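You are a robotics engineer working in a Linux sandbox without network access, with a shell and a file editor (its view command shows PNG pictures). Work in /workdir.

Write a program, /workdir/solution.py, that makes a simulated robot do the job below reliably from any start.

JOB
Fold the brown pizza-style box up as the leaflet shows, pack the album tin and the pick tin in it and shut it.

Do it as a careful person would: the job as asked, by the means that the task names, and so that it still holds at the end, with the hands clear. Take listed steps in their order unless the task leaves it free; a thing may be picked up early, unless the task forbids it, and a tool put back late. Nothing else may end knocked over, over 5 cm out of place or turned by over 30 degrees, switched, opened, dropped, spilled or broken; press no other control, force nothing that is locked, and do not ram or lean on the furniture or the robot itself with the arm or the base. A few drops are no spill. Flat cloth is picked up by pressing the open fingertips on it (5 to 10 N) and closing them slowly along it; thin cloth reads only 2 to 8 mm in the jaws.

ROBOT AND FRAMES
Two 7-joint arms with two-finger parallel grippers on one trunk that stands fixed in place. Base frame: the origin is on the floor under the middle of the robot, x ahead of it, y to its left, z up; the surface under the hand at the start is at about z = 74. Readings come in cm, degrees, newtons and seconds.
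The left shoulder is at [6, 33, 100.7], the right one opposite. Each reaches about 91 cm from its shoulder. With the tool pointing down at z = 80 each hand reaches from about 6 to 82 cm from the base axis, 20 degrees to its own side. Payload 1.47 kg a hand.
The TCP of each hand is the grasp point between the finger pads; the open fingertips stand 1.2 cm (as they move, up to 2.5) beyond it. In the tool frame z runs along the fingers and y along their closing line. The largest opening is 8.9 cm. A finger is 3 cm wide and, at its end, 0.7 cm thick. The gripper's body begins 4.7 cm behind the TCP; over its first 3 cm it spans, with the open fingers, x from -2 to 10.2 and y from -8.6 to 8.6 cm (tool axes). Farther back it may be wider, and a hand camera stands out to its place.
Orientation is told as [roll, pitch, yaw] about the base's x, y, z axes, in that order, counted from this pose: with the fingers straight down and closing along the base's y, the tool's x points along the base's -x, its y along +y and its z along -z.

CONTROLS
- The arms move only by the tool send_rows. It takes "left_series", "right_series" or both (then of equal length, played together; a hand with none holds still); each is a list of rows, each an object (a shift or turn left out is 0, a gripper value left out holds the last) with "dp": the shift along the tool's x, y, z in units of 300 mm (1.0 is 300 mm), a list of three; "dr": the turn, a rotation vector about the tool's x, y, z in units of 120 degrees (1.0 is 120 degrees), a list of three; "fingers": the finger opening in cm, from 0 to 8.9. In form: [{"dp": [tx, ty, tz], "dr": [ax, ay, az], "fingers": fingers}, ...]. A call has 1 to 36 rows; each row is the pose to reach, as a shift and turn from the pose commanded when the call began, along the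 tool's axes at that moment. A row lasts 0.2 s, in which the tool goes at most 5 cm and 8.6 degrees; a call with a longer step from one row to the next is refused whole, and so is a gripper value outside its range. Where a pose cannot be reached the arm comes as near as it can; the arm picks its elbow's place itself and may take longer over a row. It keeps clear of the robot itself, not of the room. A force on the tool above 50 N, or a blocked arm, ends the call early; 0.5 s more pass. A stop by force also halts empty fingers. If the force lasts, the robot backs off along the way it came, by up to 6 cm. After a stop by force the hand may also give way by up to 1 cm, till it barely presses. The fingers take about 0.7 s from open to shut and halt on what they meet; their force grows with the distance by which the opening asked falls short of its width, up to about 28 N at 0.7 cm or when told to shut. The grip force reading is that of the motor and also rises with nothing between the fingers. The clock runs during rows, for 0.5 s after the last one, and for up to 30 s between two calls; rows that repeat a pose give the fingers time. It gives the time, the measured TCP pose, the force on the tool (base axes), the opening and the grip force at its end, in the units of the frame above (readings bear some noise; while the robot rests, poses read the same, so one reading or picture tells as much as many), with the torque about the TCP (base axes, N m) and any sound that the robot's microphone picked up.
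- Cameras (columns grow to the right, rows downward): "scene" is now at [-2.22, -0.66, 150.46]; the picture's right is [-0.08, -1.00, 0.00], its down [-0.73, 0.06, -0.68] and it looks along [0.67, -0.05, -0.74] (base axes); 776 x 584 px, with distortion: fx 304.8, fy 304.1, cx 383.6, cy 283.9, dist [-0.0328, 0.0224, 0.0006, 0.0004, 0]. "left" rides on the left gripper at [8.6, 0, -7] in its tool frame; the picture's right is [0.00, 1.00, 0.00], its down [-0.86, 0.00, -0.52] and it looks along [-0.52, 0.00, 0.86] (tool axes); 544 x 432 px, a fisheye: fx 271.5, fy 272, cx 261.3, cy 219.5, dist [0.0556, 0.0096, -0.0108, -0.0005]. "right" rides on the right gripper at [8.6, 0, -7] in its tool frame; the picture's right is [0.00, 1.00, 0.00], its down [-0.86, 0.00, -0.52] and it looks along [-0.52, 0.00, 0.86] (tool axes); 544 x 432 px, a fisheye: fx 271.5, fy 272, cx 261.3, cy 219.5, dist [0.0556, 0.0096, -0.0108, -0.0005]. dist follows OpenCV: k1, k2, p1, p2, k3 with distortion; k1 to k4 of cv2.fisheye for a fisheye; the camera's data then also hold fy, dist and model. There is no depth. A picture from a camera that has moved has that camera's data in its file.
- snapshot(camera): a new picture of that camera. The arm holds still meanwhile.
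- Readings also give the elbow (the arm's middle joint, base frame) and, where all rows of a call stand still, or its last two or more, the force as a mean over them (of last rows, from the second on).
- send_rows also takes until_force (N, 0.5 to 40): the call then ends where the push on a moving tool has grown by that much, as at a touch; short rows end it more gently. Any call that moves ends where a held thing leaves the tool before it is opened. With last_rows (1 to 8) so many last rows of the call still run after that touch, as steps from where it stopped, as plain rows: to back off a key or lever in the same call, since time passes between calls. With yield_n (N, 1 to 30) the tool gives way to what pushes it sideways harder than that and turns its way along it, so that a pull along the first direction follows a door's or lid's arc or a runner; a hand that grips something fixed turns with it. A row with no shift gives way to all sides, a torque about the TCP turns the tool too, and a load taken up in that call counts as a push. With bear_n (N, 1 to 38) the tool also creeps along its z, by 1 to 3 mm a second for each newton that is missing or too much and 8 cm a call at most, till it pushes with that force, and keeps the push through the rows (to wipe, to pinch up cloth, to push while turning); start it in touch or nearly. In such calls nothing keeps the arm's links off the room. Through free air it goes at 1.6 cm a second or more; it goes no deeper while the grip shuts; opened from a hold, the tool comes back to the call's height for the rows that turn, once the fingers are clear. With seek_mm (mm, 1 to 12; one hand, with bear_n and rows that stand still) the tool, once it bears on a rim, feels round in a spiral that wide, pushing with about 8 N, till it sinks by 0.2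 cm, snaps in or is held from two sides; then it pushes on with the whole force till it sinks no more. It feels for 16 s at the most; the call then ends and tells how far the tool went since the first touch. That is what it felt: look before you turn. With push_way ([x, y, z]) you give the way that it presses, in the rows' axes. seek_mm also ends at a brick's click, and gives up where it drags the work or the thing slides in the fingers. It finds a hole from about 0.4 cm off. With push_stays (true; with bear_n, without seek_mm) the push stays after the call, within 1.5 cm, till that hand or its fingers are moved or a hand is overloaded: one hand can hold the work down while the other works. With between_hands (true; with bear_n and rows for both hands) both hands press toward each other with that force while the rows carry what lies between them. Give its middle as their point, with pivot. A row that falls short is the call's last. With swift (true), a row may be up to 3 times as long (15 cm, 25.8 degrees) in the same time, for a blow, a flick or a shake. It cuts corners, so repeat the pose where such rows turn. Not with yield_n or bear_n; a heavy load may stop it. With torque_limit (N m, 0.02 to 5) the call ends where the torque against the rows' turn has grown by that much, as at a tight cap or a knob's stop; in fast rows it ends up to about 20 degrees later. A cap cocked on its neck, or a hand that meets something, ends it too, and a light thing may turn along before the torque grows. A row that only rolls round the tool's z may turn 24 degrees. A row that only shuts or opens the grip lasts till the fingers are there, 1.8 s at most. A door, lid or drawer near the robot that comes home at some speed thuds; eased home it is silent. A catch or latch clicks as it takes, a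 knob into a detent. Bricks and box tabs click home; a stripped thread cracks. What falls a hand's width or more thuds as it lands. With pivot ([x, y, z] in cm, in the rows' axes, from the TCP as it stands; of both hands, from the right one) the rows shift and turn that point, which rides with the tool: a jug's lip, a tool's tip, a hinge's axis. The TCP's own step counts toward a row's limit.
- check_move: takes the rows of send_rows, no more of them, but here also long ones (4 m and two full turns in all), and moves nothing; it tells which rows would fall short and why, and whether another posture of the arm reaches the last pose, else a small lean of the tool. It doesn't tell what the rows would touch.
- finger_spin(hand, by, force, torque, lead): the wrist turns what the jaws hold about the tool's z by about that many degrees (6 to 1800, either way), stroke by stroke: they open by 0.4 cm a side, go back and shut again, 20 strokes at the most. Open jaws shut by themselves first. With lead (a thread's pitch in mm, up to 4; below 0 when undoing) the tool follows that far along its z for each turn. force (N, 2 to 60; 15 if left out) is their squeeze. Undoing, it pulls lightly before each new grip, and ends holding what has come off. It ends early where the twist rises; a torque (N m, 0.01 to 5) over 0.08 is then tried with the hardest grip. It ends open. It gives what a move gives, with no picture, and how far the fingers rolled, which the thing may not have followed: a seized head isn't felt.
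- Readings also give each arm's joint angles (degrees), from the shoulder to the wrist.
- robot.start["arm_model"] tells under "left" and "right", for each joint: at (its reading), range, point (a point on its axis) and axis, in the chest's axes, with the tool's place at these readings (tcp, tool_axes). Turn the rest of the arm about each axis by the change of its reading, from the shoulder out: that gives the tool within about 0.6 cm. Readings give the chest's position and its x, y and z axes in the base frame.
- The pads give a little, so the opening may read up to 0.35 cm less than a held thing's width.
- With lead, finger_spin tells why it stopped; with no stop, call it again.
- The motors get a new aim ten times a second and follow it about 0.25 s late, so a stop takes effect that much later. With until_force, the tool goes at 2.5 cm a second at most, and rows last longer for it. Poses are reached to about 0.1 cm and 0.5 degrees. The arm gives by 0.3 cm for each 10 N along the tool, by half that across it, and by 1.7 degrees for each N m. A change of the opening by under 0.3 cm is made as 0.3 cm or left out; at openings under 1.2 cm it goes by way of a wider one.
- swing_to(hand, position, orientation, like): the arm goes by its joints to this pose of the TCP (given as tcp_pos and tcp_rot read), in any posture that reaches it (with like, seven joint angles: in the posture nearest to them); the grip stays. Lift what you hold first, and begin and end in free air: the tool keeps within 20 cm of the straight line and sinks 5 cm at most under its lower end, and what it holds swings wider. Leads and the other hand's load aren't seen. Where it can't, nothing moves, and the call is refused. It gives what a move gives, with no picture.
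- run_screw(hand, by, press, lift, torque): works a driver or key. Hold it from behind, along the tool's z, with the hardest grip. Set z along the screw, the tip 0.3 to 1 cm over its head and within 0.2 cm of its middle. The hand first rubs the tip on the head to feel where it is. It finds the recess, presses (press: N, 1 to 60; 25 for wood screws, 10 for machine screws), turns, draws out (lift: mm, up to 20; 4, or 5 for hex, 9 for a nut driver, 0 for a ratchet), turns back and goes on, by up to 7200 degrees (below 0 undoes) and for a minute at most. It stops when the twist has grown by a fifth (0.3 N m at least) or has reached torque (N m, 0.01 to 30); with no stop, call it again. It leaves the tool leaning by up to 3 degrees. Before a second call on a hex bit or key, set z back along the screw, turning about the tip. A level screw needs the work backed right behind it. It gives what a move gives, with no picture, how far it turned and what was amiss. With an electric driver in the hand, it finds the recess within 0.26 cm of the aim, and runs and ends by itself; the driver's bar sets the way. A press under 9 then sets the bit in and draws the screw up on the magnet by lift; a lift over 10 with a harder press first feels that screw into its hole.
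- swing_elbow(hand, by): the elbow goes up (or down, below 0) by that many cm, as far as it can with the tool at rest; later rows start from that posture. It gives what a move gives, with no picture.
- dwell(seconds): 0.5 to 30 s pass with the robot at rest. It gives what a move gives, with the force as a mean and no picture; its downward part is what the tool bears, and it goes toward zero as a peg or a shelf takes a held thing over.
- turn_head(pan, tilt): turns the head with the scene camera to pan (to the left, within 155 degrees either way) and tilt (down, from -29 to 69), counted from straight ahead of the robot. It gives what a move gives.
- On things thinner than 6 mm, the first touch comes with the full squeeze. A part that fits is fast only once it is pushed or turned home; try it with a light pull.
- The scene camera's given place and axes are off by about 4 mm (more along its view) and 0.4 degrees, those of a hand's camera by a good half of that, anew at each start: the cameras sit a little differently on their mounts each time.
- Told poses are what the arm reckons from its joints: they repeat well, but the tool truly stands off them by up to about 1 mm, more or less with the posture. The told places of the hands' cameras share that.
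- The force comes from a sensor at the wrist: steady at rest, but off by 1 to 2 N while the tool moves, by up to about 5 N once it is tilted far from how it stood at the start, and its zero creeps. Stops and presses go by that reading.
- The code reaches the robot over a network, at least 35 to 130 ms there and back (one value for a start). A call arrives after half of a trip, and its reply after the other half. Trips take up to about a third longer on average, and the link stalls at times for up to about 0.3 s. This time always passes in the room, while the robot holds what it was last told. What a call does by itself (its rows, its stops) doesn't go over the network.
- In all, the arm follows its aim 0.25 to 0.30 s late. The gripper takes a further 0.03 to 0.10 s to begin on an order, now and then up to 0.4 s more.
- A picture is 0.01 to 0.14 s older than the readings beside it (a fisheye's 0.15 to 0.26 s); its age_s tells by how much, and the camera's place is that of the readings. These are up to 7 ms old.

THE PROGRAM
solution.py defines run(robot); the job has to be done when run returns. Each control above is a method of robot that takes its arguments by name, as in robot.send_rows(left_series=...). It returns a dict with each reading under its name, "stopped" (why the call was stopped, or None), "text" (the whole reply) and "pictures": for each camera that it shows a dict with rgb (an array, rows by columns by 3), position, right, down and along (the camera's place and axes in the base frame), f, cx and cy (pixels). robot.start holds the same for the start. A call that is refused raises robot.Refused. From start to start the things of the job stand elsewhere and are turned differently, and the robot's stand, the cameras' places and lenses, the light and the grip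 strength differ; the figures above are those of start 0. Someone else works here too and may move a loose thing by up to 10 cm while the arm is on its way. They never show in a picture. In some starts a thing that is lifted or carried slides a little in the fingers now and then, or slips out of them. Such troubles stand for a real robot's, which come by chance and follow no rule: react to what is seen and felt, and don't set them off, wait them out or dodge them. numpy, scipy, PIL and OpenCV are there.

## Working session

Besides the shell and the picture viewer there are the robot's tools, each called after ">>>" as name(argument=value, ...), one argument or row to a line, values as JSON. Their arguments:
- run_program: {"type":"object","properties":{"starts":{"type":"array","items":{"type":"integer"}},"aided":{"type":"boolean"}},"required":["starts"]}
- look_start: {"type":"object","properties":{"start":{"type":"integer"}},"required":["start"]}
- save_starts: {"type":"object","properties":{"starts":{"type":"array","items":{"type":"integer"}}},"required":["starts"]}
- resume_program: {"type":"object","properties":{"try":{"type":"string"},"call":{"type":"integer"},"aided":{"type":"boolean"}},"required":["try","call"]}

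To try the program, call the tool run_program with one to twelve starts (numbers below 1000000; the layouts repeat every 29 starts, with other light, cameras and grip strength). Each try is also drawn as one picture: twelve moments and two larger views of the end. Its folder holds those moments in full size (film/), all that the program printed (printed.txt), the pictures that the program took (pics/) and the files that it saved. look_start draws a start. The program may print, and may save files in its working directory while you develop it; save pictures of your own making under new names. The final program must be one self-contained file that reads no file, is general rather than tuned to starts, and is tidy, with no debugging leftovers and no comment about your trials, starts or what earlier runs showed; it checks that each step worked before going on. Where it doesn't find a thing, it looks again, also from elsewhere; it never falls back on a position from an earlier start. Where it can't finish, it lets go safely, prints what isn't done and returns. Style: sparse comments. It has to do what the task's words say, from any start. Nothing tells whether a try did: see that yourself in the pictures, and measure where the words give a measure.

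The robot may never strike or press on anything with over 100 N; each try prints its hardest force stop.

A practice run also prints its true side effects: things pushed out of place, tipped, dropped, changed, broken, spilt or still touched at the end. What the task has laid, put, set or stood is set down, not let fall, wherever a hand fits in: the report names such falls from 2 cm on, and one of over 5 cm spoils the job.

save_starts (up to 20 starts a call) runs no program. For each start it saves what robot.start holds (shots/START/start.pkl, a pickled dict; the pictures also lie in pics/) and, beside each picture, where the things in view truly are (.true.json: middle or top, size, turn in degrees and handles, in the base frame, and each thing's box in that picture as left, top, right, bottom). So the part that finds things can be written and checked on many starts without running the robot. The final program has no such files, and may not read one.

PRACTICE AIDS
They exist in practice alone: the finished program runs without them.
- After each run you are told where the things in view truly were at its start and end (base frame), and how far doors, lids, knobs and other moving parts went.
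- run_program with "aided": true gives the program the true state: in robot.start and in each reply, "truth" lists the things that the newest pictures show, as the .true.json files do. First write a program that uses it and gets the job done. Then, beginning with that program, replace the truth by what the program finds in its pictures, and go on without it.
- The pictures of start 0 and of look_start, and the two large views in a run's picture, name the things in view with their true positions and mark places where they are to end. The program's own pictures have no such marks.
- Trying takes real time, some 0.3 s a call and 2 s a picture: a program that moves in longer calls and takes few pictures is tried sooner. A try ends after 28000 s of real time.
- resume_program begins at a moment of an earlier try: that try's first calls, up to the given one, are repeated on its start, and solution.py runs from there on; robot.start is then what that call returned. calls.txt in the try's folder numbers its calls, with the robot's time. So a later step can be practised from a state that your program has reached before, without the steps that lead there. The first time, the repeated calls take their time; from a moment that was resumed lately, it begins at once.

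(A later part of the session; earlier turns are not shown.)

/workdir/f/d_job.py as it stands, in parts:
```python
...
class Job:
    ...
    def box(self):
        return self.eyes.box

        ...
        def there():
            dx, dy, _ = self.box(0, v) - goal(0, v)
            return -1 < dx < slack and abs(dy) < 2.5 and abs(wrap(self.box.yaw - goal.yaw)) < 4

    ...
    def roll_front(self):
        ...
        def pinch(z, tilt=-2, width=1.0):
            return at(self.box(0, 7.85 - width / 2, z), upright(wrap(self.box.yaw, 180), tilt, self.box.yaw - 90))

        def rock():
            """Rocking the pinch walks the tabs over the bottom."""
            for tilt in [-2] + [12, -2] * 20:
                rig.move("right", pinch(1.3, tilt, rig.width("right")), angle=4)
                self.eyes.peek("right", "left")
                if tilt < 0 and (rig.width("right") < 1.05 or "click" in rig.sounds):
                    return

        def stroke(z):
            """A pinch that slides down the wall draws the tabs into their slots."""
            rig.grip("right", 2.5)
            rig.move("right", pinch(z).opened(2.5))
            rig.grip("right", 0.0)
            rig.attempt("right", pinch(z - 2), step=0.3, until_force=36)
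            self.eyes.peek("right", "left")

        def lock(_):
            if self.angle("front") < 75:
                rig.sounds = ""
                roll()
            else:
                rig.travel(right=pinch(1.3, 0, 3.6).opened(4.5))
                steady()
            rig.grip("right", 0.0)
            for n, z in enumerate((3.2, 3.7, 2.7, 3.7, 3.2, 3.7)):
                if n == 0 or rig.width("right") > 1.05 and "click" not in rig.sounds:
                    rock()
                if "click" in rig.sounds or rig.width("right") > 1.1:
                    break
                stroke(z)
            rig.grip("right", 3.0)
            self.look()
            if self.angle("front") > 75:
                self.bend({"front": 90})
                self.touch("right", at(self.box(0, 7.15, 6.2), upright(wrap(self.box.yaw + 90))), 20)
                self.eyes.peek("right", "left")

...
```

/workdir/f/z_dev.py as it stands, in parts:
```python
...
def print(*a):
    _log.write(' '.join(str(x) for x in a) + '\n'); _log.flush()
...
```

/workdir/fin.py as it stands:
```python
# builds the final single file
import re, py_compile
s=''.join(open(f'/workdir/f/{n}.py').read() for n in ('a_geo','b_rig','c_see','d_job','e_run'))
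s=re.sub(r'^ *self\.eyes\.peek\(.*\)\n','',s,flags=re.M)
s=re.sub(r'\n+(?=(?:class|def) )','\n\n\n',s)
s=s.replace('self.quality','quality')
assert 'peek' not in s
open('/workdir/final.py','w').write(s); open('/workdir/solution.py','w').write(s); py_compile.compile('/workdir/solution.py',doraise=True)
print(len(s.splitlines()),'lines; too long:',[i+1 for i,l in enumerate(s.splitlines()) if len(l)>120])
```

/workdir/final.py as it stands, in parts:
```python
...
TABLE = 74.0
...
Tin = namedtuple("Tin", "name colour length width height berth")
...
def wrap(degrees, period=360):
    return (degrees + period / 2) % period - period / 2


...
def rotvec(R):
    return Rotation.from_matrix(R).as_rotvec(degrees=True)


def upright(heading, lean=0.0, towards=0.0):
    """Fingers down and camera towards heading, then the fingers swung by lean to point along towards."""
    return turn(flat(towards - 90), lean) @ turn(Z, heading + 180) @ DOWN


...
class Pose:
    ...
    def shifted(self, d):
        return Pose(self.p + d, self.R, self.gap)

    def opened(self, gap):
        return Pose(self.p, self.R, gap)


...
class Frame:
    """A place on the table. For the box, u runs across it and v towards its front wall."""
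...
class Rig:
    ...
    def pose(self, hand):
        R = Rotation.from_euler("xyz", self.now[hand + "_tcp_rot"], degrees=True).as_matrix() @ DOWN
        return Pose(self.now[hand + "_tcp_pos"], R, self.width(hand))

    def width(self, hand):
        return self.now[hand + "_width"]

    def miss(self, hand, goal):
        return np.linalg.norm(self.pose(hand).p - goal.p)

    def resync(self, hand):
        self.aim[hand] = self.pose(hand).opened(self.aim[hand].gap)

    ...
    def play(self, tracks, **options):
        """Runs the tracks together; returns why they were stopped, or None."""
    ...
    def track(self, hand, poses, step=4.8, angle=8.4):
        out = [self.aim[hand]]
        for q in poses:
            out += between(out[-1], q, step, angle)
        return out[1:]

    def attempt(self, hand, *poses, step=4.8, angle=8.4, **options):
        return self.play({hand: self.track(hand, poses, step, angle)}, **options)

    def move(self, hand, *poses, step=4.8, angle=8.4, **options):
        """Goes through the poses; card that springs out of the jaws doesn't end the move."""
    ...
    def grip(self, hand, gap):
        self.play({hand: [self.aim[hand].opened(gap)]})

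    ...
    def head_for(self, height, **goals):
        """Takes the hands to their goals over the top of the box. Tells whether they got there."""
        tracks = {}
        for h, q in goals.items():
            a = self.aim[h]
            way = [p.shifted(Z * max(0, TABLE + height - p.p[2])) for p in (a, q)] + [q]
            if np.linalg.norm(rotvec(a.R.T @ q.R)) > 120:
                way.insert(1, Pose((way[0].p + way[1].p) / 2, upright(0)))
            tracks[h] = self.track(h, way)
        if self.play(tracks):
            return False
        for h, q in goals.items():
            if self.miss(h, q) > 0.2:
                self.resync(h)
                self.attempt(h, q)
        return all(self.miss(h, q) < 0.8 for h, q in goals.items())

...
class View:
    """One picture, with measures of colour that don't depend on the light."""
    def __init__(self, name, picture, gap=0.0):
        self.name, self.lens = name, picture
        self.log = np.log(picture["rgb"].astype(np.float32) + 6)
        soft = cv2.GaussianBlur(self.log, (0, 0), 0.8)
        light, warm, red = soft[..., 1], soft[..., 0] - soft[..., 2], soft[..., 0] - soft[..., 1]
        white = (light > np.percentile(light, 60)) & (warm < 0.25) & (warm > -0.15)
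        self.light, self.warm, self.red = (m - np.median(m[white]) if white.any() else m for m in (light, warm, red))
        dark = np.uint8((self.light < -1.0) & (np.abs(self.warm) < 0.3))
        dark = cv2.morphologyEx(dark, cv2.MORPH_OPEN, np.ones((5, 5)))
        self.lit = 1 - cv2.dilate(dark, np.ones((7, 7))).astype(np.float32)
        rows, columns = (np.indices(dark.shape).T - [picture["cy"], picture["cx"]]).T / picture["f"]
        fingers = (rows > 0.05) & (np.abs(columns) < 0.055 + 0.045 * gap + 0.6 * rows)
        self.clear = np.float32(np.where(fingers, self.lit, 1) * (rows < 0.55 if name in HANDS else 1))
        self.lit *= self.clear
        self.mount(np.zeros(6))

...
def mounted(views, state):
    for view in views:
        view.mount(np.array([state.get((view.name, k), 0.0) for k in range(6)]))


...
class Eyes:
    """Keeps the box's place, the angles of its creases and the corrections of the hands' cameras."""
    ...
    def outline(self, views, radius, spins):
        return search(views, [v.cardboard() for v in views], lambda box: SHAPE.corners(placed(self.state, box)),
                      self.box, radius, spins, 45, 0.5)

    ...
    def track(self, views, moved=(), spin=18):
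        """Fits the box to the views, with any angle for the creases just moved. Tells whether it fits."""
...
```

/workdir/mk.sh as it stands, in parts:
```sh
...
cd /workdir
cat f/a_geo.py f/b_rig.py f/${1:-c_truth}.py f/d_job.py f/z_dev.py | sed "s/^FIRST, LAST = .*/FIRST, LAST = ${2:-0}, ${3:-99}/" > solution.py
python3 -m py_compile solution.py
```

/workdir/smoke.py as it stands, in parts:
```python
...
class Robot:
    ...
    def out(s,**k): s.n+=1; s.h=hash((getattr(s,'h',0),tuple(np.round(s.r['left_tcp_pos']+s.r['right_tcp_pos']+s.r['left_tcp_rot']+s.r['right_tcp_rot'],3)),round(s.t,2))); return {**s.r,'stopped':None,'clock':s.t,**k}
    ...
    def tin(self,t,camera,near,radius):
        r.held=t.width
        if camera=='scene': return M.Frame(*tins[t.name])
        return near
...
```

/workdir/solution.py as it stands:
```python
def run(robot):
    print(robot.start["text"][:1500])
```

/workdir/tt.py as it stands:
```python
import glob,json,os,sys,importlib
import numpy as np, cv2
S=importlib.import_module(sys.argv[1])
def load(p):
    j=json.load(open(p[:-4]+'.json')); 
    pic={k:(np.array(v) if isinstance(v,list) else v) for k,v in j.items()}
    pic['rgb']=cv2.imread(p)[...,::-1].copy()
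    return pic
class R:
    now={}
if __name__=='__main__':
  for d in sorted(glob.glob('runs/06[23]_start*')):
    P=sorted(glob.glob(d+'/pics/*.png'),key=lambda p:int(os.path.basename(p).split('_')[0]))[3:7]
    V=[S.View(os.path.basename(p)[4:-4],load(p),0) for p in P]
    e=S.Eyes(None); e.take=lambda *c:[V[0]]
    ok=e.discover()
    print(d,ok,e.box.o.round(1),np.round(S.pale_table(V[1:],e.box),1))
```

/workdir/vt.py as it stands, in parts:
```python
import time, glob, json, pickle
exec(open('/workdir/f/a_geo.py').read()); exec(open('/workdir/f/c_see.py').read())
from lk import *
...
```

>>> resume_program(
  try="063_start599",
  call=358,
)

```text
start 599: the program ran to its end; ended at 640 s after 0 calls; force stops 0; side effects: none; picture: runs/065_start599/film.png
truly, at the start (base frame, cm): brown pizza-style box middle [59.1, -11.5, 74.1], turned -164.0 degrees; album tin middle [79.4, 3.5, 74.9], turned -4.0 degrees; brown pizza-style box inside top [59.2, -11.7, 74.3], turned -164.0 degrees; pick tin middle [81.7, -10.5, 74.8], turned -26.0 degrees; brown pizza-style box right lid wing middle [54.6, -34.2, 74.1], turned to 0.0 degrees (shut 90.0, open 0.0); brown pizza-style box right back ear middle [50.7, -24.7, 74.1], turned to 0.0 degrees (shut 90.0, open 0.0); brown pizza-style box lid middle [64.8, -30.8, 74.1], turned to 0.0 degrees (shut 90.0, open 0.0); brown pizza-style box lid flap middle [67.4, -39.8, 74.1], turned to 0.0 degrees (shut 90.0, open 0.0); brown pizza-style box inner wall middle [54.6, 4.1, 74.1], turned to -0.0 degrees (shut 90.0, open 0.0); brown pizza-style box wall top middle [55.4, 1.3, 74.1], turned to -0.0 degrees (shut 90.0, open 0.0); brown pizza-style box back wall middle [62.1, -21.4, 74.1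], turned to -0.0 degrees (shut 90.0, open 0.0); brown pizza-style box right front ear middle [44.9, -5.0, 74.1], turned to -0.0 degrees (shut 90.0, open 0.0); brown pizza-style box front wall middle [56.2, -1.6, 74.1], turned to -0.0 degrees (shut 90.0, open 0.0); brown pizza-style box right side middle [47.8, -14.9, 74.1], turned to -0.0 degrees (shut 90.0, open 0.0); brown pizza-style box left lid wing middle [75.2, -28.1, 74.1], turned to 0.0 degrees (shut 90.0, open 0.0); brown pizza-style box left front ear middle [67.6, 1.6, 74.1], turned to -0.0 degrees (shut 90.0, open 0.0)
truly, at the end (base frame, cm): brown pizza-style box middle [50.5, 0.1, 74.1], turned 180.0 degrees; album tin middle [67.3, -5.9, 74.9], turned -14.0 degrees; brown pizza-style box inside top [50.5, -0.1, 74.3], turned 180.0 degrees; pick tin middle [81.7, -10.5, 74.8], turned -26.0 degrees; brown pizza-style box wall top middle [50.6, 7.5, 79.5], turned to 90.0 degrees (shut 90.0, open 0.0); brown pizza-style box front wall middle [50.6, 7.8, 76.8], turned to 89.5 degrees (shut 90.0, open 0.0); brown pizza-style box inner wall middle [50.6, 7.1, 76.8], turned to 89.2 degrees (shut 90.0, open 0.0); brown pizza-style box right front ear middle [44.4, 7.5, 76.7], turned to 89.6 degrees (shut 90.0, open 0.0); brown pizza-style box left side middle [59.7, 0.1, 76.8], turned to 90.0 degrees (shut 90.0, open 0.0); brown pizza-style box right side middle [41.4, 0.2, 76.8], turned to 91.2 degrees (shut 90.0, open 0.0); brown pizza-style box lid flap middle [50.4, -23.0, 88.5], turned to 51.4 degrees (shut 90.0, open 0.0); brown pizza-style box left back ear middle [56.7, -7.0, 76.8], turned to 95.6 degrees (shut 90.0, open 0.0); brown pizza-style box right back ear middle [44.3, -7.1, 76.7], turned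 to 91.6 degrees (shut 90.0, open 0.0); brown pizza-style box back wall middle [50.5, -9.6, 75.8], turned to 38.2 degrees (shut 90.0, open 0.0); brown pizza-style box left lid wing middle [59.0, -16.4, 83.7], turned to 94.2 degrees (shut 90.0, open 0.0); brown pizza-style box right lid wing middle [41.9, -16.3, 83.7], turned to 93.7 degrees (shut 90.0, open 0.0)
truly, parts that move: brown pizza-style box right lid wing turns from 90 (shut) to 0 (open) degrees: 0 at the start, 0 to 93.7 on the way, 93.7 at the end; brown pizza-style box right back ear turns from 90 (shut) to 0 (open) degrees: 0 at the start, 0 to 91.6 on the way, 91.6 at the end; brown pizza-style box lid turns from 90 (shut) to 0 (open) degrees: 0 at the start, 0 to 0.1 on the way, 0.1 at the end; brown pizza-style box lid flap turns from 90 (shut) to 0 (open) degrees: 0 at the start, 0 to 51.4 on the way, 51.4 at the end; brown pizza-style box inner wall turns from 90 (shut) to 0 (open) degrees: -0 at the start, -0 to 89.2 on the way, 89.2 at the end; brown pizza-style box wall top turns from 90 (shut) to 0 (open) degrees: -0 at the start, -0 to 90 on the way, 90 at the end; brown pizza-style box back wall turns from 90 (shut) to 0 (open) degrees: -0 at the start, -0 to 38.2 on the way, 38.2 at the end; brown pizza-style box right front ear turns from 90 (shut) to 0 (open) degrees: -0 at the start, -0 to 89.6 on the way, 89.6 at the end
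clock: 640.4
left_tcp_pos: [50.67, 11.86, 97.42]
left_tcp_rot: [0.0, -0.2, 179.9]
left_wrist_force: [0.5, -0.2, 0.4]
left_wrist_torque: [0.02, 0.08, 0.02]
left_width: 7.8
left_finger_force: 0.1
left_joint angles: [29.6, 4.6, -4.4, 110.3, 0.4, 65.3, 24.9]
left_elbow: [12.81, 29.59, 129.49]
right_tcp_pos: [41.97, -45.97, 99.13]
right_tcp_rot: [-0.2, -0.1, -179.9]
right_wrist_force: [0.3, -0.8, -0.2]
right_wrist_torque: [0.11, 0.04, 0.02]
right_width: 0.0
right_finger_force: 22.3
right_joint angles: [-11.1, -17.6, -7.9, 130.7, -2.5, 67.0, -17.8]
right_elbow: [2.0, -33.0, 130.2]
left joints allow a turn about the tool's z of: [200.0, -150.0]
chest position: [0.01, -0.01, 100.69]
chest axes: [[1.0, 0.0, 0.0], [0.0, 1.0, 0.0], [0.0, 0.0, 1.0]]
head pan, tilt: [-7.4, 48.5]
```

>>> resume_program(
  try="063_start599",
  call=357,
)

```text
start 599: the program ran to its end; ended at 637 s after 0 calls; force stops 0; side effects: none; picture: runs/066_start599/film.png
truly, at the start (base frame, cm): brown pizza-style box middle [59.1, -11.5, 74.1], turned -164.0 degrees; album tin middle [79.4, 3.5, 74.9], turned -4.0 degrees; brown pizza-style box inside top [59.2, -11.7, 74.3], turned -164.0 degrees; pick tin middle [81.7, -10.5, 74.8], turned -26.0 degrees; brown pizza-style box right lid wing middle [54.6, -34.2, 74.1], turned to 0.0 degrees (shut 90.0, open 0.0); brown pizza-style box right back ear middle [50.7, -24.7, 74.1], turned to 0.0 degrees (shut 90.0, open 0.0); brown pizza-style box lid middle [64.8, -30.8, 74.1], turned to 0.0 degrees (shut 90.0, open 0.0); brown pizza-style box lid flap middle [67.4, -39.8, 74.1], turned to 0.0 degrees (shut 90.0, open 0.0); brown pizza-style box inner wall middle [54.6, 4.1, 74.1], turned to -0.0 degrees (shut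 90.0, open 0.0); brown pizza-style box wall top middle [55.4, 1.3, 74.1], turned to -0.0 degrees (shut 90.0, open 0.0); brown pizza-style box back wall middle [62.1, -21.4, 74.1], turned to -0.0 degrees (shut 90.0, open 0.0); brown pizza-style box right front ear middle [44.9, -5.0, 74.1], turned to -0.0 degrees (shut 90.0, open 0.0); brown pizza-style box front wall middle [56.2, -1.6, 74.1], turned to -0.0 degrees (shut 90.0, open 0.0); brown pizza-style box right side middle [47.8, -14.9, 74.1], turned to -0.0 degrees (shut 90.0, open 0.0); brown pizza-style box left lid wing middle [75.2, -28.1, 74.1], turned to 0.0 degrees (shut 90.0, open 0.0); brown pizza-style box left front ear middle [67.6, 1.6, 74.1], turned to -0.0 degrees (shut 90.0, open 0.0)
truly, at the end (base frame, cm): brown pizza-style box middle [50.5, 0.1, 74.1], turned 180.0 degrees; album tin middle [67.3, -5.9, 74.9], turned -14.0 degrees; brown pizza-style box inside top [50.5, -0.1, 74.3], turned 180.0 degrees; pick tin middle [81.7, -10.5, 74.8], turned -26.0 degrees; brown pizza-style box left lid wing middle [59.0, -16.4, 83.7], turned to 94.2 degrees (shut 90.0, open 0.0); brown pizza-style box left side middle [59.7, 0.1, 76.8], turned to 90.0 degrees (shut 90.0, open 0.0); brown pizza-style box left back ear middle [56.7, -7.0, 76.8], turned to 95.6 degrees (shut 90.0, open 0.0); brown pizza-style box back wall middle [50.5, -9.6, 75.8], turned to 38.2 degrees (shut 90.0, open 0.0); brown pizza-style box lid middle [50.5, -17.3, 81.9], turned to 0.1 degrees (shut 90.0, open 0.0); brown pizza-style box wall top middle [50.6, 7.5, 79.5], turned to 90.0 degrees (shut 90.0, open 0.0); brown pizza-style box inner wall middle [50.6, 7.1, 76.8], turned to 89.2 degrees (shut 90.0, open 0.0);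 brown pizza-style box front wall middle [50.6, 7.8, 76.8], turned to 89.5 degrees (shut 90.0, open 0.0); brown pizza-style box lid flap middle [50.4, -23.0, 88.5], turned to 51.4 degrees (shut 90.0, open 0.0); brown pizza-style box right back ear middle [44.3, -7.1, 76.7], turned to 91.6 degrees (shut 90.0, open 0.0); brown pizza-style box right lid wing middle [41.9, -16.3, 83.7], turned to 93.7 degrees (shut 90.0, open 0.0); brown pizza-style box right front ear middle [44.4, 7.5, 76.7], turned to 89.6 degrees (shut 90.0, open 0.0)
truly, parts that move: brown pizza-style box right lid wing turns from 90 (shut) to 0 (open) degrees: 0 at the start, 0 to 93.7 on the way, 93.7 at the end; brown pizza-style box right back ear turns from 90 (shut) to 0 (open) degrees: 0 at the start, 0 to 91.6 on the way, 91.6 at the end; brown pizza-style box lid turns from 90 (shut) to 0 (open) degrees: 0 at the start, 0 to 0.1 on the way, 0.1 at the end; brown pizza-style box lid flap turns from 90 (shut) to 0 (open) degrees: 0 at the start, 0 to 51.4 on the way, 51.4 at the end; brown pizza-style box inner wall turns from 90 (shut) to 0 (open) degrees: -0 at the start, -0 to 89.2 on the way, 89.2 at the end; brown pizza-style box wall top turns from 90 (shut) to 0 (open) degrees: -0 at the start, -0 to 90 on the way, 90 at the end; brown pizza-style box back wall turns from 90 (shut) to 0 (open) degrees: -0 at the start, -0 to 38.2 on the way, 38.2 at the end; brown pizza-style box right front ear turns from 90 (shut) to 0 (open) degrees: -0 at the start, -0 to 89.6 on the way, 89.6 at the end
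clock: 637.3
left_tcp_pos: [66.55, -5.52, 88.16]
left_tcp_rot: [0.3, 0.9, 164.7]
left_wrist_force: [0.2, -0.1, -0.2]
left_wrist_torque: [0.0, 0.04, 0.02]
left_width: 7.8
left_finger_force: 0.1
left_joint angles: [32.5, 70.4, -0.1, 20.7, 0.0, 88.0, 17.2]
left_elbow: [30.81, 17.19, 105.59]
left hand out of reach, approached as far as the arm can: row 1 (row 1: the arm is stretched; short by 2.6 cm and 0.0 degrees)
right_tcp_pos: [41.98, -45.97, 99.13]
right_tcp_rot: [-0.2, -0.1, -179.9]
right_wrist_force: [0.2, -0.5, -0.3]
right_wrist_torque: [0.09, 0.02, 0.02]
right_width: 0.0
right_finger_force: 22.3
right_joint angles: [-11.1, -17.6, -7.9, 130.7, -2.5, 67.0, -17.8]
right_elbow: [2.0, -33.0, 130.2]
left joints allow a turn about the tool's z of: [190.0, -160.0]
right joints allow a turn about the tool's z of: [200.0, -210.0]
chest position: [0.01, -0.01, 100.69]
chest axes: [[1.0, 0.0, 0.0], [0.0, 1.0, 0.0], [0.0, 0.0, 1.0]]
head pan, tilt: [-7.4, 48.5]
```

```bash
cd /workdir; mkdir -p bak/v063 && cp f/*.py final.py bak/v063/; python3 - <<'E'
def sub(f,a,b):
    s=open(f).read(); assert s.count(a)==1,(f,a,s.count(a)); open(f,'w').write(s.replace(a,b))
sub('f/c_see.py','''        white = (light > np.percentile(light, 60)) & (warm < 0.25) & (warm > -0.15)
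        self.light, self.warm, self.red = (m - np.median(m[white]) if white.any() else m for m in (light, warm, red))
''','''        bright = (light >= np.percentile(light, 60)) & (warm > -0.3)
        white = bright & (warm < np.percentile(warm[bright], 5) + 0.15)
        self.light, self.warm, self.red = (m - np.median(m[white]) for m in (light, warm, red))
''')
sub('f/b_rig.py','''        """Takes the hands to their goals over the top of the box. Tells whether they got there."""
        tracks = {}
        for h, q in goals.items():
            a = self.aim[h]
            way = [p.shifted(Z * max(0, TABLE + height - p.p[2])) for p in (a, q)] + [q]
            if np.linalg.norm(rotvec(a.R.T @ q.R)) > 120:
                way.insert(1, Pose((way[0].p + way[1].p) / 2, upright(0)))
            tracks[h] = self.track(h, way)
        if self.play(tracks):
            return False
        for h, q in goals.items():
            if self.miss(h, q) > 0.2:
                self.resync(h)
                self.attempt(h, q)
''','''        """Takes the empty hands to their goals over the top of the box. Tells whether they got there."""
        ways = {}
        for h, q in goals.items():
            a = self.aim[h] = self.aim[h].opened(self.width(h))
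            way = ways[h] = [p.shifted(Z * max(0, TABLE + height - p.p[2])) for p in (a, q)] + [q]
            if np.linalg.norm(rotvec(a.R.T @ q.R)) > 120:
                way.insert(1, Pose((way[0].p + way[1].p) / 2, upright(0)))
        if self.play({h: self.track(h, way) for h, way in ways.items()}):
            return False
        # A row that is out of reach ends the call for both hands.
        for h, way in ways.items():
            for q, slack in ((way[-2], 8), (way[-1], 0.2)):
                if min(self.miss(h, q), self.miss(h, way[-1])) > slack:
                    self.aim[h] = self.pose(h)
                    self.attempt(h, q)
''')
sub('f/d_job.py','''        def stroke(z):
            """A pinch that slides down the wall draws the tabs into their slots."""
            rig.grip("right", 2.5)
            rig.move("right", pinch(z).opened(2.5))
            rig.grip("right", 0.0)
            rig.attempt("right", pinch(z - 2), step=0.3, until_force=36)
''','''        def regrip(z):
            rig.grip("right", 2.5)
            rig.move("right", pinch(z).opened(2.5))
            rig.grip("right", 0.0)

        def proud():
            return rig.width("right") > 1.05 and "click" not in rig.sounds

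        def stroke(z):
            """A pinch that slides down the wall draws the tabs into their slots."""
            regrip(z)
            if rig.attempt("right", pinch(z - 2), step=0.3, until_force=36) and proud():
                regrip(1.3)
''')
sub('f/d_job.py','''                if tilt < 0 and (rig.width("right") < 1.05 or "click" in rig.sounds):
''','''                if tilt < 0 and not proud():
''')
sub('f/d_job.py','''                if n == 0 or rig.width("right") > 1.05 and "click" not in rig.sounds:
''','''                if n == 0 or proud():
''')
E
grep -n "def pinch" -A48 f/d_job.py; python3 r.py 2>&1 | head -5; cat q.py | head -30; grep -h -E "STOP|HEARD|STEP 5|STEP 6" runs/059_start13[2358]/log.txt | grep -A12 "STEP 5" | cut -c1-150 | head -60
```

```text
326:        def pinch(z, tilt=-2, width=1.0):
327-            return at(self.box(0, 7.85 - width / 2, z), upright(wrap(self.box.yaw, 180), tilt, self.box.yaw - 90))
328-
329-        def rock():
330-            """Rocking the pinch walks the tabs over the bottom."""
331-            for tilt in [-2] + [12, -2] * 20:
332-                rig.move("right", pinch(1.3, tilt, rig.width("right")), angle=4)
333-                self.eyes.peek("right", "left")
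334-                if tilt < 0 and not proud():
335-                    return
336-
337-        def regrip(z):
338-            rig.grip("right", 2.5)
339-            rig.move("right", pinch(z).opened(2.5))
340-            rig.grip("right", 0.0)
341-
342-        def proud():
343-            return rig.width("right") > 1.05 and "click" not in rig.sounds
344-
345-        def stroke(z):
346-            """A pinch that slides down the wall draws the tabs into their slots."""
347-            regrip(z)
348-            if rig.attempt("right", pinch(z - 2), step=0.3, until_force=36) and proud():
349-                regrip(1.3)
350-            self.eyes.peek("right", "left")
351-
352-        def lock(_):
353-            if self.angle("front") < 75:
354-                rig.sounds = ""
355-                roll()
356-            else:
357-                rig.travel(right=pinch(1.3, 0, 3.6).opened(4.5))
358-                steady()
359-            rig.grip("right", 0.0)
360-            for n, z in enumerate((3.2, 3.7, 2.7, 3.7, 3.2, 3.7)):
361-                if n == 0 or proud():
362-                    rock()
363-                if "click" in rig.sounds or rig.width("right") > 1.1:
364-                    break
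365-                stroke(z)
366-            rig.grip("right", 3.0)
367-            self.look()
368-            if self.angle("front") > 75:
369-                self.bend({"front": 90})
370-                self.touch("right", at(self.box(0, 7.15, 6.2), upright(wrap(self.box.yaw + 90))), 20)
371-                self.eyes.peek("right", "left")
372-
373-        self.eyes.locked = SANDWICH
374-        self.until(locked, lock, "the inner wall doesn't lock", 5)
# q.py runprefix... : compact logs
import sys,glob,re
for a in sys.argv[1:]:
  for d in sorted(glob.glob(f'/workdir/runs/{a}*')):
    print('==',d.split('/')[-1]); out=[]; fmax=0
    try: L=open(d+'/log.txt').read().splitlines()
    except Exception: L=open(d+'/printed.txt').read().splitlines()[-8:]
    for l in L:
        m=re.match(r'\s+\[\d+\] [lr] F\[(.*?)\]',l)
        if m: fmax=max(fmax,sum(float(x)**2 for x in m[1].split(','))**.5); continue
        if 'left the tool' in l and 'STOP' in l: out.append('slip'+l.split()[0]); continue
        if 'TOUCH' in l or 'force on the tool changed' in l or 'grown' in l: out.append('touch'+l.split()[0]); continue
        if 'STEP' in l:
            if fmax>12: out.append(f'Fmax{fmax:.0f}')
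            fmax=0; out.append('\n'+l.split()[0]+'S'+l.split()[2]); continue
        m=re.match(r'\[\d+\] look(\d+) q(\S+) (\S+ \S+ \S+) (\[.*?\])?(.*)',l)
        if m:
            e=[abs(float(x)) for x in m[4][1:-1].split()] if m[4] else [0,0,0]
            bad=e[0]>.3 or e[1]>.3 or e[2]>.9 or float(m[2])<.75
            out.append(f"L{m[1]}"+(f" q{m[2]} {m[3]} {m[4]}" if bad else '')+' '+m[5].strip()); continue
        m=re.match(r'\s+\[\d+\] tin(\d+) (\w)\w+ tin (\w+) (None|\[.*?\]) \[(.*?)\]',l)
        if m:
            if m[4]=='None': out.append(f'tin{m[1]} {m[3]} None [{m[5]}]'); continue
            p=[float(x) for x in m[4][1:-1].split()]; t=[float(x) for x in m[5].split()]
            e=((p[0]-t[0])**2+(p[1]-t[1])**2)**.5 if t else 0; y=(p[2]-t[3]+90)%180-90 if t else 0
            out.append(f"t{m[1]}{m[3][0]}({p[0]:.0f},{p[1]:.0f})"+(f" err{e:.1f},{y:.0f}" if e>(2.5 if m[3]=='scene' else .5) or abs(y)>(15 if m[3]=='scene' else 4) else '')); continue
        out.append(re.sub(r'\s+',' ',l.strip())[:170])
    if fmax>12: out.append(f'Fmax{fmax:.0f}')
    print('|'.join(o.strip(' ') for o in out))
[321] STEP 5 roll and lock the inner wall
   [349] STOP stopped in row 2 (right hand): the held thing left the tool; the commanded pose is now the measured one
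   [352] STOP stopped in row 2 (right hand): the held thing left the tool; the commanded pose is now the measured one
   [355] STOP stopped in row 2 (right hand): the held thing left the tool; the commanded pose is now the measured one
   [395] HEARD click, click
[419] STEP 6 fold the lid's wings and flap
   [657] STOP stopped in row 12 (left hand): the force on the tool changed by as much as was asked; the commanded pose now l
   [705] STOP stopped in row 12 (right hand): the force on the tool changed by as much as was asked; the commanded pose now 
[298] STEP 5 roll and lock the inner wall
   [323] STOP stopped in row 4 (right hand): the held thing left the tool; the commanded pose is now the measured one
   [328] STOP stopped in row 2 (right hand): the held thing left the tool; the commanded pose is now the measured one
   [348] STOP stopped in row 7 (right hand): the force on the tool changed by as much as was asked; the commanded pose now l
   [353] HEARD click, click
   [353] STOP stopped in row 7 (right hand): the force on the tool changed by as much as was asked; the commanded pose now l
[377] STEP 6 fold the lid's wings and flap
   [617] STOP stopped in row 12 (left hand): the force on the tool changed by as much as was asked; the commanded pose now l
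   [665] STOP stopped in row 12 (right hand): the force on the tool changed by as much as was asked; the commanded pose now 
[298] STEP 5 roll and lock the inner wall
   [326] STOP stopped in row 2 (right hand): the held thing left the tool; the commanded pose is now the measured one
   [354] HEARD click, click
[378] STEP 6 fold the lid's wings and flap
   [601] STOP stopped in row 12 (left hand): the force on the tool changed by as much as was asked; the commanded pose now l
   [648] STOP stopped in row 12 (right hand): the force on the tool changed by as much as was asked; the commanded pose now 
[324] STEP 5 roll and lock the inner wall
   [350] STOP stopped in row 4 (right hand): the held thing left the tool; the commanded pose is now the measured one
   [353] STOP stopped in row 2 (right hand): the held thing left the tool; the commanded pose is now the measured one
   [356] STOP stopped in row 2 (right hand): the held thing left the tool; the commanded pose is now the measured one
   [382] HEARD click, click
[410] STEP 6 fold the lid's wings and flap
   [643] STOP stopped in row 12 (right hand): the force on the tool changed by as much as was asked; the commanded pose now 
   [726] STOP stopped in row 12 (right hand): the force on the tool changed by as much as was asked; the commanded pose now 
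```

```bash
cd /workdir; cp final.py old_final.py; python3 fin.py; diff old_final.py final.py | wc -l; python3 smoke.py final.py 2>&1 | tail -5; python3 tt.py final | awk '{print $1,$(NF-2),$(NF-1),$NF}' | tr '\n' ';'; cat > reg.py <<'E'
import glob,pickle,sys
import numpy as np, cv2
import final as N, old_final as O
from multiprocessing import Pool
def views(S,d):
    V=[]
    for n,p in d['pics']:
        p=dict(p); p['rgb']=cv2.imdecode(p['png'],1); V.append(S.View(n,p,8.9 if 'tin' in d else 0))
    S.mounted(V,d['state']); return V
def one(f):
    d=pickle.load(open(f,'rb')); out=[]
    for S in (O,N):
        e=S.Eyes(None); V=views(S,d); e.take=lambda *c:V
        if 'tin' in d:
            p=e.tin(S.Tin(*d['tin']),V[0].name,S.Frame(*d['near']),d['radius'])
            out.append(None if p is None else np.r_[p.o[:2],p.yaw%180])
        else:
            e.state=dict(d['before']); s,b=e.outline(V,13,range(-18,19,3)); out.append(np.r_[b.o[:2],b.yaw%180,s,d['state']['x'],d['state']['y']])
    return f,out
if __name__=='__main__':
    F=sorted(glob.glob('runs/05[89]*/*_tin.pkl'))+sorted(glob.glob('runs/05[89]*/*_look.pkl'))[::2]
    with Pool(2) as p: R=p.map(one,F,4)
    print(len(R)); E=[]
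    for f,(a,b) in R:
        if (a is None)!=(b is None): print(f,a,b)
        elif a is not None:
            if np.hypot(*(a-b)[:2])>(0.25 if len(a)==3 else 1.2) or abs(N.wrap(a[2]-b[2],180))>3.1: print(f,a.round(2),b.round(2))
            if len(a)>3: E.append([a[3],b[3],np.hypot(*(a[:2]-a[4:])),np.hypot(*(b[:2]-b[4:]))])
    print(np.percentile(E,[0,1,10,50,90,100],axis=0).round(2))
E
python3 reg.py
```

```text
1261 lines; too long: []
61
The box is folded, packed and shut.
ok 274 calls 499 s 4476605655927300403
The box is folded, packed and shut.
ok 290 calls 523 s 2207690565320862557
runs/062_start290 [39.9 20. ];runs/062_start291 ] [40.3 9.2];runs/062_start292 ] [40.4 8.8];runs/062_start295 ] [40. 23.6];runs/062_start298 ] [40.1 24.8];runs/062_start299 [40.4 19. ];runs/062_start302 [40.1 19. ];runs/062_start304 ] [40.4 18.6];runs/062_start308 [40.3 9. ];runs/062_start310 ] [40.4 13.8];runs/062_start315 74.] [35.3 42.8];runs/062_start317 74.] [40. 14.];runs/063_start583 ] [40.2 18.8];runs/063_start584 [40.3 19. ];runs/063_start586 ] [40.4 28.4];runs/063_start587 74.] [40.2 14.4];runs/063_start590 ] [40.3 30.2];runs/063_start591 ] [40.4 17.6];runs/063_start593 74.] [40.2 14.6];runs/063_start595 74.] [40.1 29.4];runs/063_start596 ] [40.5 28.6];runs/063_start597 ] [40.3 29.4];runs/063_start599 ] [40.2 18.4];runs/063_start601 ] [40. 19.2];300
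[[0.85 0.89 0.   0.  ]
 [0.91 0.93 0.01 0.01]
 [1.05 1.05 0.03 0.03]
 [1.21 1.21 0.16 0.16]
 [1.42 1.42 0.42 0.42]
 [1.58 1.58 0.81 0.81]]
```

>>> run_program(
  starts=[599,586,317],
)

```text
start 599: the program ran to its end; ended at 743 s after 407 calls; force stops 0; side effects: none; picture: runs/067_start599/film.png
truly, at the start (base frame, cm): brown pizza-style box middle [59.1, -11.5, 74.1], turned -164.0 degrees; album tin middle [79.4, 3.5, 74.9], turned -4.0 degrees; brown pizza-style box inside top [59.2, -11.7, 74.3], turned -164.0 degrees; pick tin middle [81.7, -10.5, 74.8], turned -26.0 degrees; brown pizza-style box right lid wing middle [54.6, -34.2, 74.1], turned to 0.0 degrees (shut 90.0, open 0.0); brown pizza-style box right back ear middle [50.7, -24.7, 74.1], turned to 0.0 degrees (shut 90.0, open 0.0); brown pizza-style box lid middle [64.8, -30.8, 74.1], turned to 0.0 degrees (shut 90.0, open 0.0); brown pizza-style box lid flap middle [67.4, -39.8, 74.1], turned to 0.0 degrees (shut 90.0, open 0.0); brown pizza-style box inner wall middle [54.6, 4.1, 74.1], turned to -0.0 degrees (shut 90.0, open 0.0); brown pizza-style box wall top middle [55.4, 1.3, 74.1], turned to -0.0 degrees (shut 90.0, open 0.0); brown pizza-style box back wall middle [62.1, -21.4, 74.1], turned to -0.0 degrees (shut 90.0, open 0.0); brown pizza-style box right front ear middle [44.9, -5.0, 74.1], turned to -0.0 degrees (shut 90.0, open 0.0); brown pizza-style box front wall middle [56.2, -1.6, 74.1], turned to -0.0 degrees (shut 90.0, open 0.0); brown pizza-style box right side middle [47.8, -14.9, 74.1], turned to -0.0 degrees (shut 90.0, open 0.0); brown pizza-style box left lid wing middle [75.2, -28.1, 74.1], turned to 0.0 degrees (shut 90.0,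 open 0.0); brown pizza-style box left front ear middle [67.6, 1.6, 74.1], turned to -0.0 degrees (shut 90.0, open 0.0)
truly, at the end (base frame, cm): brown pizza-style box middle [50.8, 0.3, 74.1], turned 180.0 degrees; brown pizza-style box wall top middle [50.8, 7.6, 79.5], turned to 90.2 degrees (shut 90.0, open 0.0); brown pizza-style box lid flap middle [50.8, 6.8, 77.1], turned to 86.9 degrees (shut 90.0, open 0.0); brown pizza-style box front wall middle [50.8, 7.9, 76.8], turned to 89.5 degrees (shut 90.0, open 0.0); brown pizza-style box inner wall middle [50.8, 7.2, 76.8], turned to 89.0 degrees (shut 90.0, open 0.0); brown pizza-style box lid middle [50.8, -0.5, 79.4], turned to 92.8 degrees (shut 90.0, open 0.0); brown pizza-style box left front ear middle [57.0, 7.6, 76.8], turned to 89.6 degrees (shut 90.0, open 0.0); brown pizza-style box right lid wing middle [42.2, -0.1, 77.4], turned to 92.6 degrees (shut 90.0, open 0.0); brown pizza-style box left lid wing middle [59.4, -0.2, 77.4], turned to 92.6 degrees (shut 90.0, open 0.0); brown pizza-style box back wall middle [50.7, -7.5, 76.8], turned to 87.6 degrees (shut 90.0, open 0.0); brown pizza-style box right side middle [41.7, 0.3, 76.8], turned to 91.1 degrees (shut 90.0, open 0.0); brown pizza-style box left side middle [59.9, 0.2, 76.8], turned to 90.4 degrees (shut 90.0, open 0.0); brown pizza-style box left back ear middle [56.9, -7.1, 76.8], turned to 89.5 degrees (shut 90.0, open 0.0); mallet stick middle [75.8, 27.6, 75.9], turned -90.0 degrees; mallet stick middle [75.8, 32.4, 75.9], turned -90.0 degrees; stick rest middle [75.8, 30.0, 75.0], turned -90.0 degrees
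truly, parts that move: brown pizza-style box right lid wing turns from 90 (shut) to 0 (open) degrees: 0 at the start, 0 to 159.1 on the way, 92.6 at the end; brown pizza-style box right back ear turns from 90 (shut) to 0 (open) degrees: 0 at the start, -3.4 to 158.1 on the way, 89.5 at the end; brown pizza-style box lid turns from 90 (shut) to 0 (open) degrees: 0 at the start, -0.3 to 92.8 on the way, 92.8 at the end; brown pizza-style box lid flap turns from 90 (shut) to 0 (open) degrees: 0 at the start, 0 to 102 on the way, 86.9 at the end; brown pizza-style box inner wall turns from 90 (shut) to 0 (open) degrees: -0 at the start, -0 to 109.9 on the way, 89 at the end; brown pizza-style box wall top turns from 90 (shut) to 0 (open) degrees: -0 at the start, -0 to 112.2 on the way, 90.2 at the end; brown pizza-style box back wall turns from 90 (shut) to 0 (open) degrees: -0 at the start, -0.6 to 90.5 on the way, 87.6 at the end; brown pizza-style box right front ear turns from 90 (shut) to 0 (open) degrees: -0 at the start, -3.4 to 141.5 on the way, 89.6 at the end
The box is folded, packed and shut.

start 586: the program ran to its end; ended at 760 s after 423 calls; force stops 0; side effects: none; picture: runs/067_start586/film.png
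truly, at the start (base frame, cm): brown pizza-style box middle [58.1, -1.9, 74.1], turned -163.0 degrees; album tin middle [76.3, 19.7, 74.9], turned 56.0 degrees; brown pizza-style box inside top [58.1, -2.1, 74.3], turned -163.0 degrees; pick tin middle [78.2, 7.2, 74.8], turned -119.0 degrees; brown pizza-style box right back ear middle [49.7, -15.1, 74.1], turned to 0.0 degrees (shut 90.0, open 0.0); brown pizza-style box right side middle [46.8, -5.3, 74.1], turned to 0.0 degrees (shut 90.0, open 0.0); mallet stick middle [75.8, 37.6, 75.9], turned -90.0 degrees; brown pizza-style box inner wall middle [53.4, 13.7, 74.1], turned to -0.0 degrees (shut 90.0, open 0.0); mallet stick middle [75.8, 42.4, 75.9], turned -90.0 degrees; brown pizza-style box right lid wing middle [53.7, -24.6, 74.1], turned to 0.0 degrees (shut 90.0, open 0.0); brown pizza-style box back wall middle [61.1, -11.8, 74.1], turned to -0.0 degrees (shut 90.0, open 0.0); brown pizza-style box wall top middle [54.3, 10.8, 74.1], turned to -0.0 degrees (shut 90.0, open 0.0); stick rest middle [75.8, 40.0, 75.0], turned -90.0 degrees; brown pizza-style box right front ear middle [43.8, 4.5, 74.1], turned to -0.0 degrees (shut 90.0, open 0.0); mallet head middle [69.8, 49.5, 75.1], turned 90.0 degrees; mallet head middle [64.3, 52.5, 75.1], turned 90.0 degrees
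truly, at the end (base frame, cm): brown pizza-style box middle [50.8, 0.4, 74.1], turned 179.0 degrees; brown pizza-style box wall top middle [50.9, 7.7, 79.5], turned to 89.9 degrees (shut 90.0, open 0.0); brown pizza-style box lid flap middle [50.9, 6.9, 77.3], turned to 87.6 degrees (shut 90.0, open 0.0); brown pizza-style box front wall middle [50.9, 8.1, 76.8], turned to 89.5 degrees (shut 90.0, open 0.0); brown pizza-style box inner wall middle [50.9, 7.3, 76.8], turned to 89.3 degrees (shut 90.0, open 0.0); brown pizza-style box lid middle [50.8, -0.3, 79.5], turned to 92.1 degrees (shut 90.0, open 0.0); brown pizza-style box left front ear middle [57.1, 7.6, 76.8], turned to 89.6 degrees (shut 90.0, open 0.0); brown pizza-style box right lid wing middle [42.2, 0.1, 77.5], turned to 93.7 degrees (shut 90.0, open 0.0); brown pizza-style box left lid wing middle [59.4, -0.1, 77.5], turned to 93.2 degrees (shut 90.0, open 0.0); brown pizza-style box back wall middle [50.7, -7.4, 76.8], turned to 87.6 degrees (shut 90.0, open 0.0); brown pizza-style box right side middle [41.7, 0.5, 76.8], turned to 91.1 degrees (shut 90.0, open 0.0); brown pizza-style box left side middle [59.9, 0.3, 76.8], turned to 90.2 degrees (shut 90.0, open 0.0); brown pizza-style box left back ear middle [56.9, -7.0, 76.8], turned to 89.5 degrees (shut 90.0, open 0.0); mallet stick middle [75.8, 37.6, 75.9], turned -90.0 degrees; mallet stick middle [75.8, 42.4, 75.9], turned -90.0 degrees; stick rest middle [75.8, 40.0, 75.0], turned -90.0 degrees
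truly, parts that move: brown pizza-style box right back ear turns from 90 (shut) to 0 (open) degrees: 0 at the start, -2.6 to 159.9 on the way, 89.5 at the end; brown pizza-style box right side turns from 90 (shut) to 0 (open) degrees: 0 at the start, 0 to 135.8 on the way, 91.1 at the end; brown pizza-style box inner wall turns from 90 (shut) to 0 (open) degrees: -0 at the start, -0 to 109.2 on the way, 89.3 at the end; brown pizza-style box right lid wing turns from 90 (shut) to 0 (open) degrees: 0 at the start, 0 to 160.4 on the way, 93.7 at the end; brown pizza-style box back wall turns from 90 (shut) to 0 (open) degrees: -0 at the start, -0.5 to 90.6 on the way, 87.6 at the end; brown pizza-style box wall top turns from 90 (shut) to 0 (open) degrees: -0 at the start, -0 to 110.9 on the way, 89.9 at the end; brown pizza-style box right front ear turns from 90 (shut) to 0 (open) degrees: -0 at the start, -2.6 to 141.2 on the way, 89.6 at the end; brown pizza-style box front wall turns from 90 (shut) to 0 (open) degrees: -0 at the start, -0 to 90.5 on the way, 89.5 at the end
The box is folded, packed and shut.

start 317: the program ran to its end; ended at 728 s after 410 calls; force stops 0; side effects: none; picture: runs/067_start317/film.png
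truly, at the start (base frame, cm): brown pizza-style box middle [57.1, -9.1, 74.1], turned -12.0 degrees; album tin middle [79.3, -11.1, 74.9], turned -37.0 degrees; brown pizza-style box inside top [57.1, -8.9, 74.3], turned -12.0 degrees; pick tin middle [77.8, -31.6, 74.8], turned -29.0 degrees; brown pizza-style box left lid wing middle [50.9, 13.2, 74.1], turned to 0.0 degrees (shut 90.0, open 0.0); brown pizza-style box left back ear middle [47.7, 3.4, 74.1], turned to 0.0 degrees (shut 90.0, open 0.0); brown pizza-style box lid middle [61.4, 10.6, 74.1], turned to 0.0 degrees (shut 90.0, open 0.0); brown pizza-style box back wall middle [59.3, 1.0, 74.1], turned to 0.0 degrees (shut 90.0, open 0.0); brown pizza-style box left side middle [45.5, -6.6, 74.1], turned to -0.0 degrees (shut 90.0, open 0.0); brown pizza-style box lid flap middle [63.3, 19.7, 74.1], turned to -0.0 degrees (shut 90.0, open 0.0); brown pizza-style box inner wall middle [53.6, -25.0, 74.1], turned to 0.0 degrees (shut 90.0, open 0.0); brown pizza-style box wall top middle [54.2, -22.1, 74.1], turned to 0.0 degrees (shut 90.0, open 0.0); brown pizza-style box left front ear middle [43.3, -16.6, 74.1], turned to -0.0 degrees (shut 90.0, open 0.0); brown pizza-style box front wall middle [54.9, -19.2, 74.1], turned to -0.0 degrees (shut 90.0, open 0.0); brown pizza-style box right lid wing middle [71.9, 8.6, 74.1], turned to 0.0 degrees (shut 90.0, open 0.0); brown pizza-style box right back ear middle [70.8, -1.6, 74.1], turned to 0.0 degrees (shut 90.0, open 0.0)
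truly, at the end (base frame, cm): brown pizza-style box middle [50.5, 0.4, 74.1], turned -180.0 degrees; brown pizza-style box wall top middle [50.5, 7.8, 79.5], turned to 90.1 degrees (shut 90.0, open 0.0); brown pizza-style box front wall middle [50.5, 8.1, 76.8], turned to 89.5 degrees (shut 90.0, open 0.0); brown pizza-style box lid flap middle [50.5, 6.9, 77.1], turned to 86.7 degrees (shut 90.0, open 0.0); brown pizza-style box inner wall middle [50.5, 7.4, 76.8], turned to 89.1 degrees (shut 90.0, open 0.0); brown pizza-style box lid middle [50.5, -0.3, 79.4], turned to 93.0 degrees (shut 90.0, open 0.0); brown pizza-style box left front ear middle [56.7, 7.8, 76.8], turned to 89.6 degrees (shut 90.0, open 0.0); brown pizza-style box left lid wing middle [59.1, 0.1, 77.3], turned to 93.1 degrees (shut 90.0, open 0.0); brown pizza-style box right lid wing middle [41.9, 0.0, 77.3], turned to 93.3 degrees (shut 90.0, open 0.0); brown pizza-style box left side middle [59.7, 0.5, 76.8], turned to 90.5 degrees (shut 90.0, open 0.0); brown pizza-style box back wall middle [50.6, -7.3, 76.8], turned to 87.7 degrees (shut 90.0, open 0.0); brown pizza-style box right side middle [41.4, 0.4, 76.8], turned to 91.1 degrees (shut 90.0, open 0.0); brown pizza-style box left back ear middle [56.8, -6.9, 76.8], turned to 89.5 degrees (shut 90.0, open 0.0); mallet stick middle [75.8, 22.6, 75.9], turned -90.0 degrees; mallet stick middle [75.8, 27.5, 75.9], turned -90.0 degrees; mallet head middle [64.3, 37.5, 75.1], turned 90.0 degrees
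truly, parts that move: brown pizza-style box left lid wing turns from 90 (shut) to 0 (open) degrees: 0 at the start, 0 to 159.8 on the way, 93.1 at the end; brown pizza-style box left back ear turns from 90 (shut) to 0 (open) degrees: 0 at the start, -2.1 to 166.8 on the way, 89.5 at the end; brown pizza-style box lid turns from 90 (shut) to 0 (open) degrees: 0 at the start, -0.1 to 93 on the way, 93 at the end; brown pizza-style box back wall turns from 90 (shut) to 0 (open) degrees: 0 at the start, -0.2 to 90.6 on the way, 87.7 at the end; brown pizza-style box left side turns from 90 (shut) to 0 (open) degrees: -0 at the start, -0 to 135.4 on the way, 90.5 at the end; brown pizza-style box lid flap turns from 90 (shut) to 0 (open) degrees: -0 at the start, -0 to 102.2 on the way, 86.7 at the end; brown pizza-style box inner wall turns from 90 (shut) to 0 (open) degrees: 0 at the start, 0 to 109.6 on the way, 89.1 at the end; brown pizza-style box wall top turns from 90 (shut) to 0 (open) degrees: 0 at the start, 0 to 111.3 on the way, 90.1 at the end
The box is folded, packed and shut.
```

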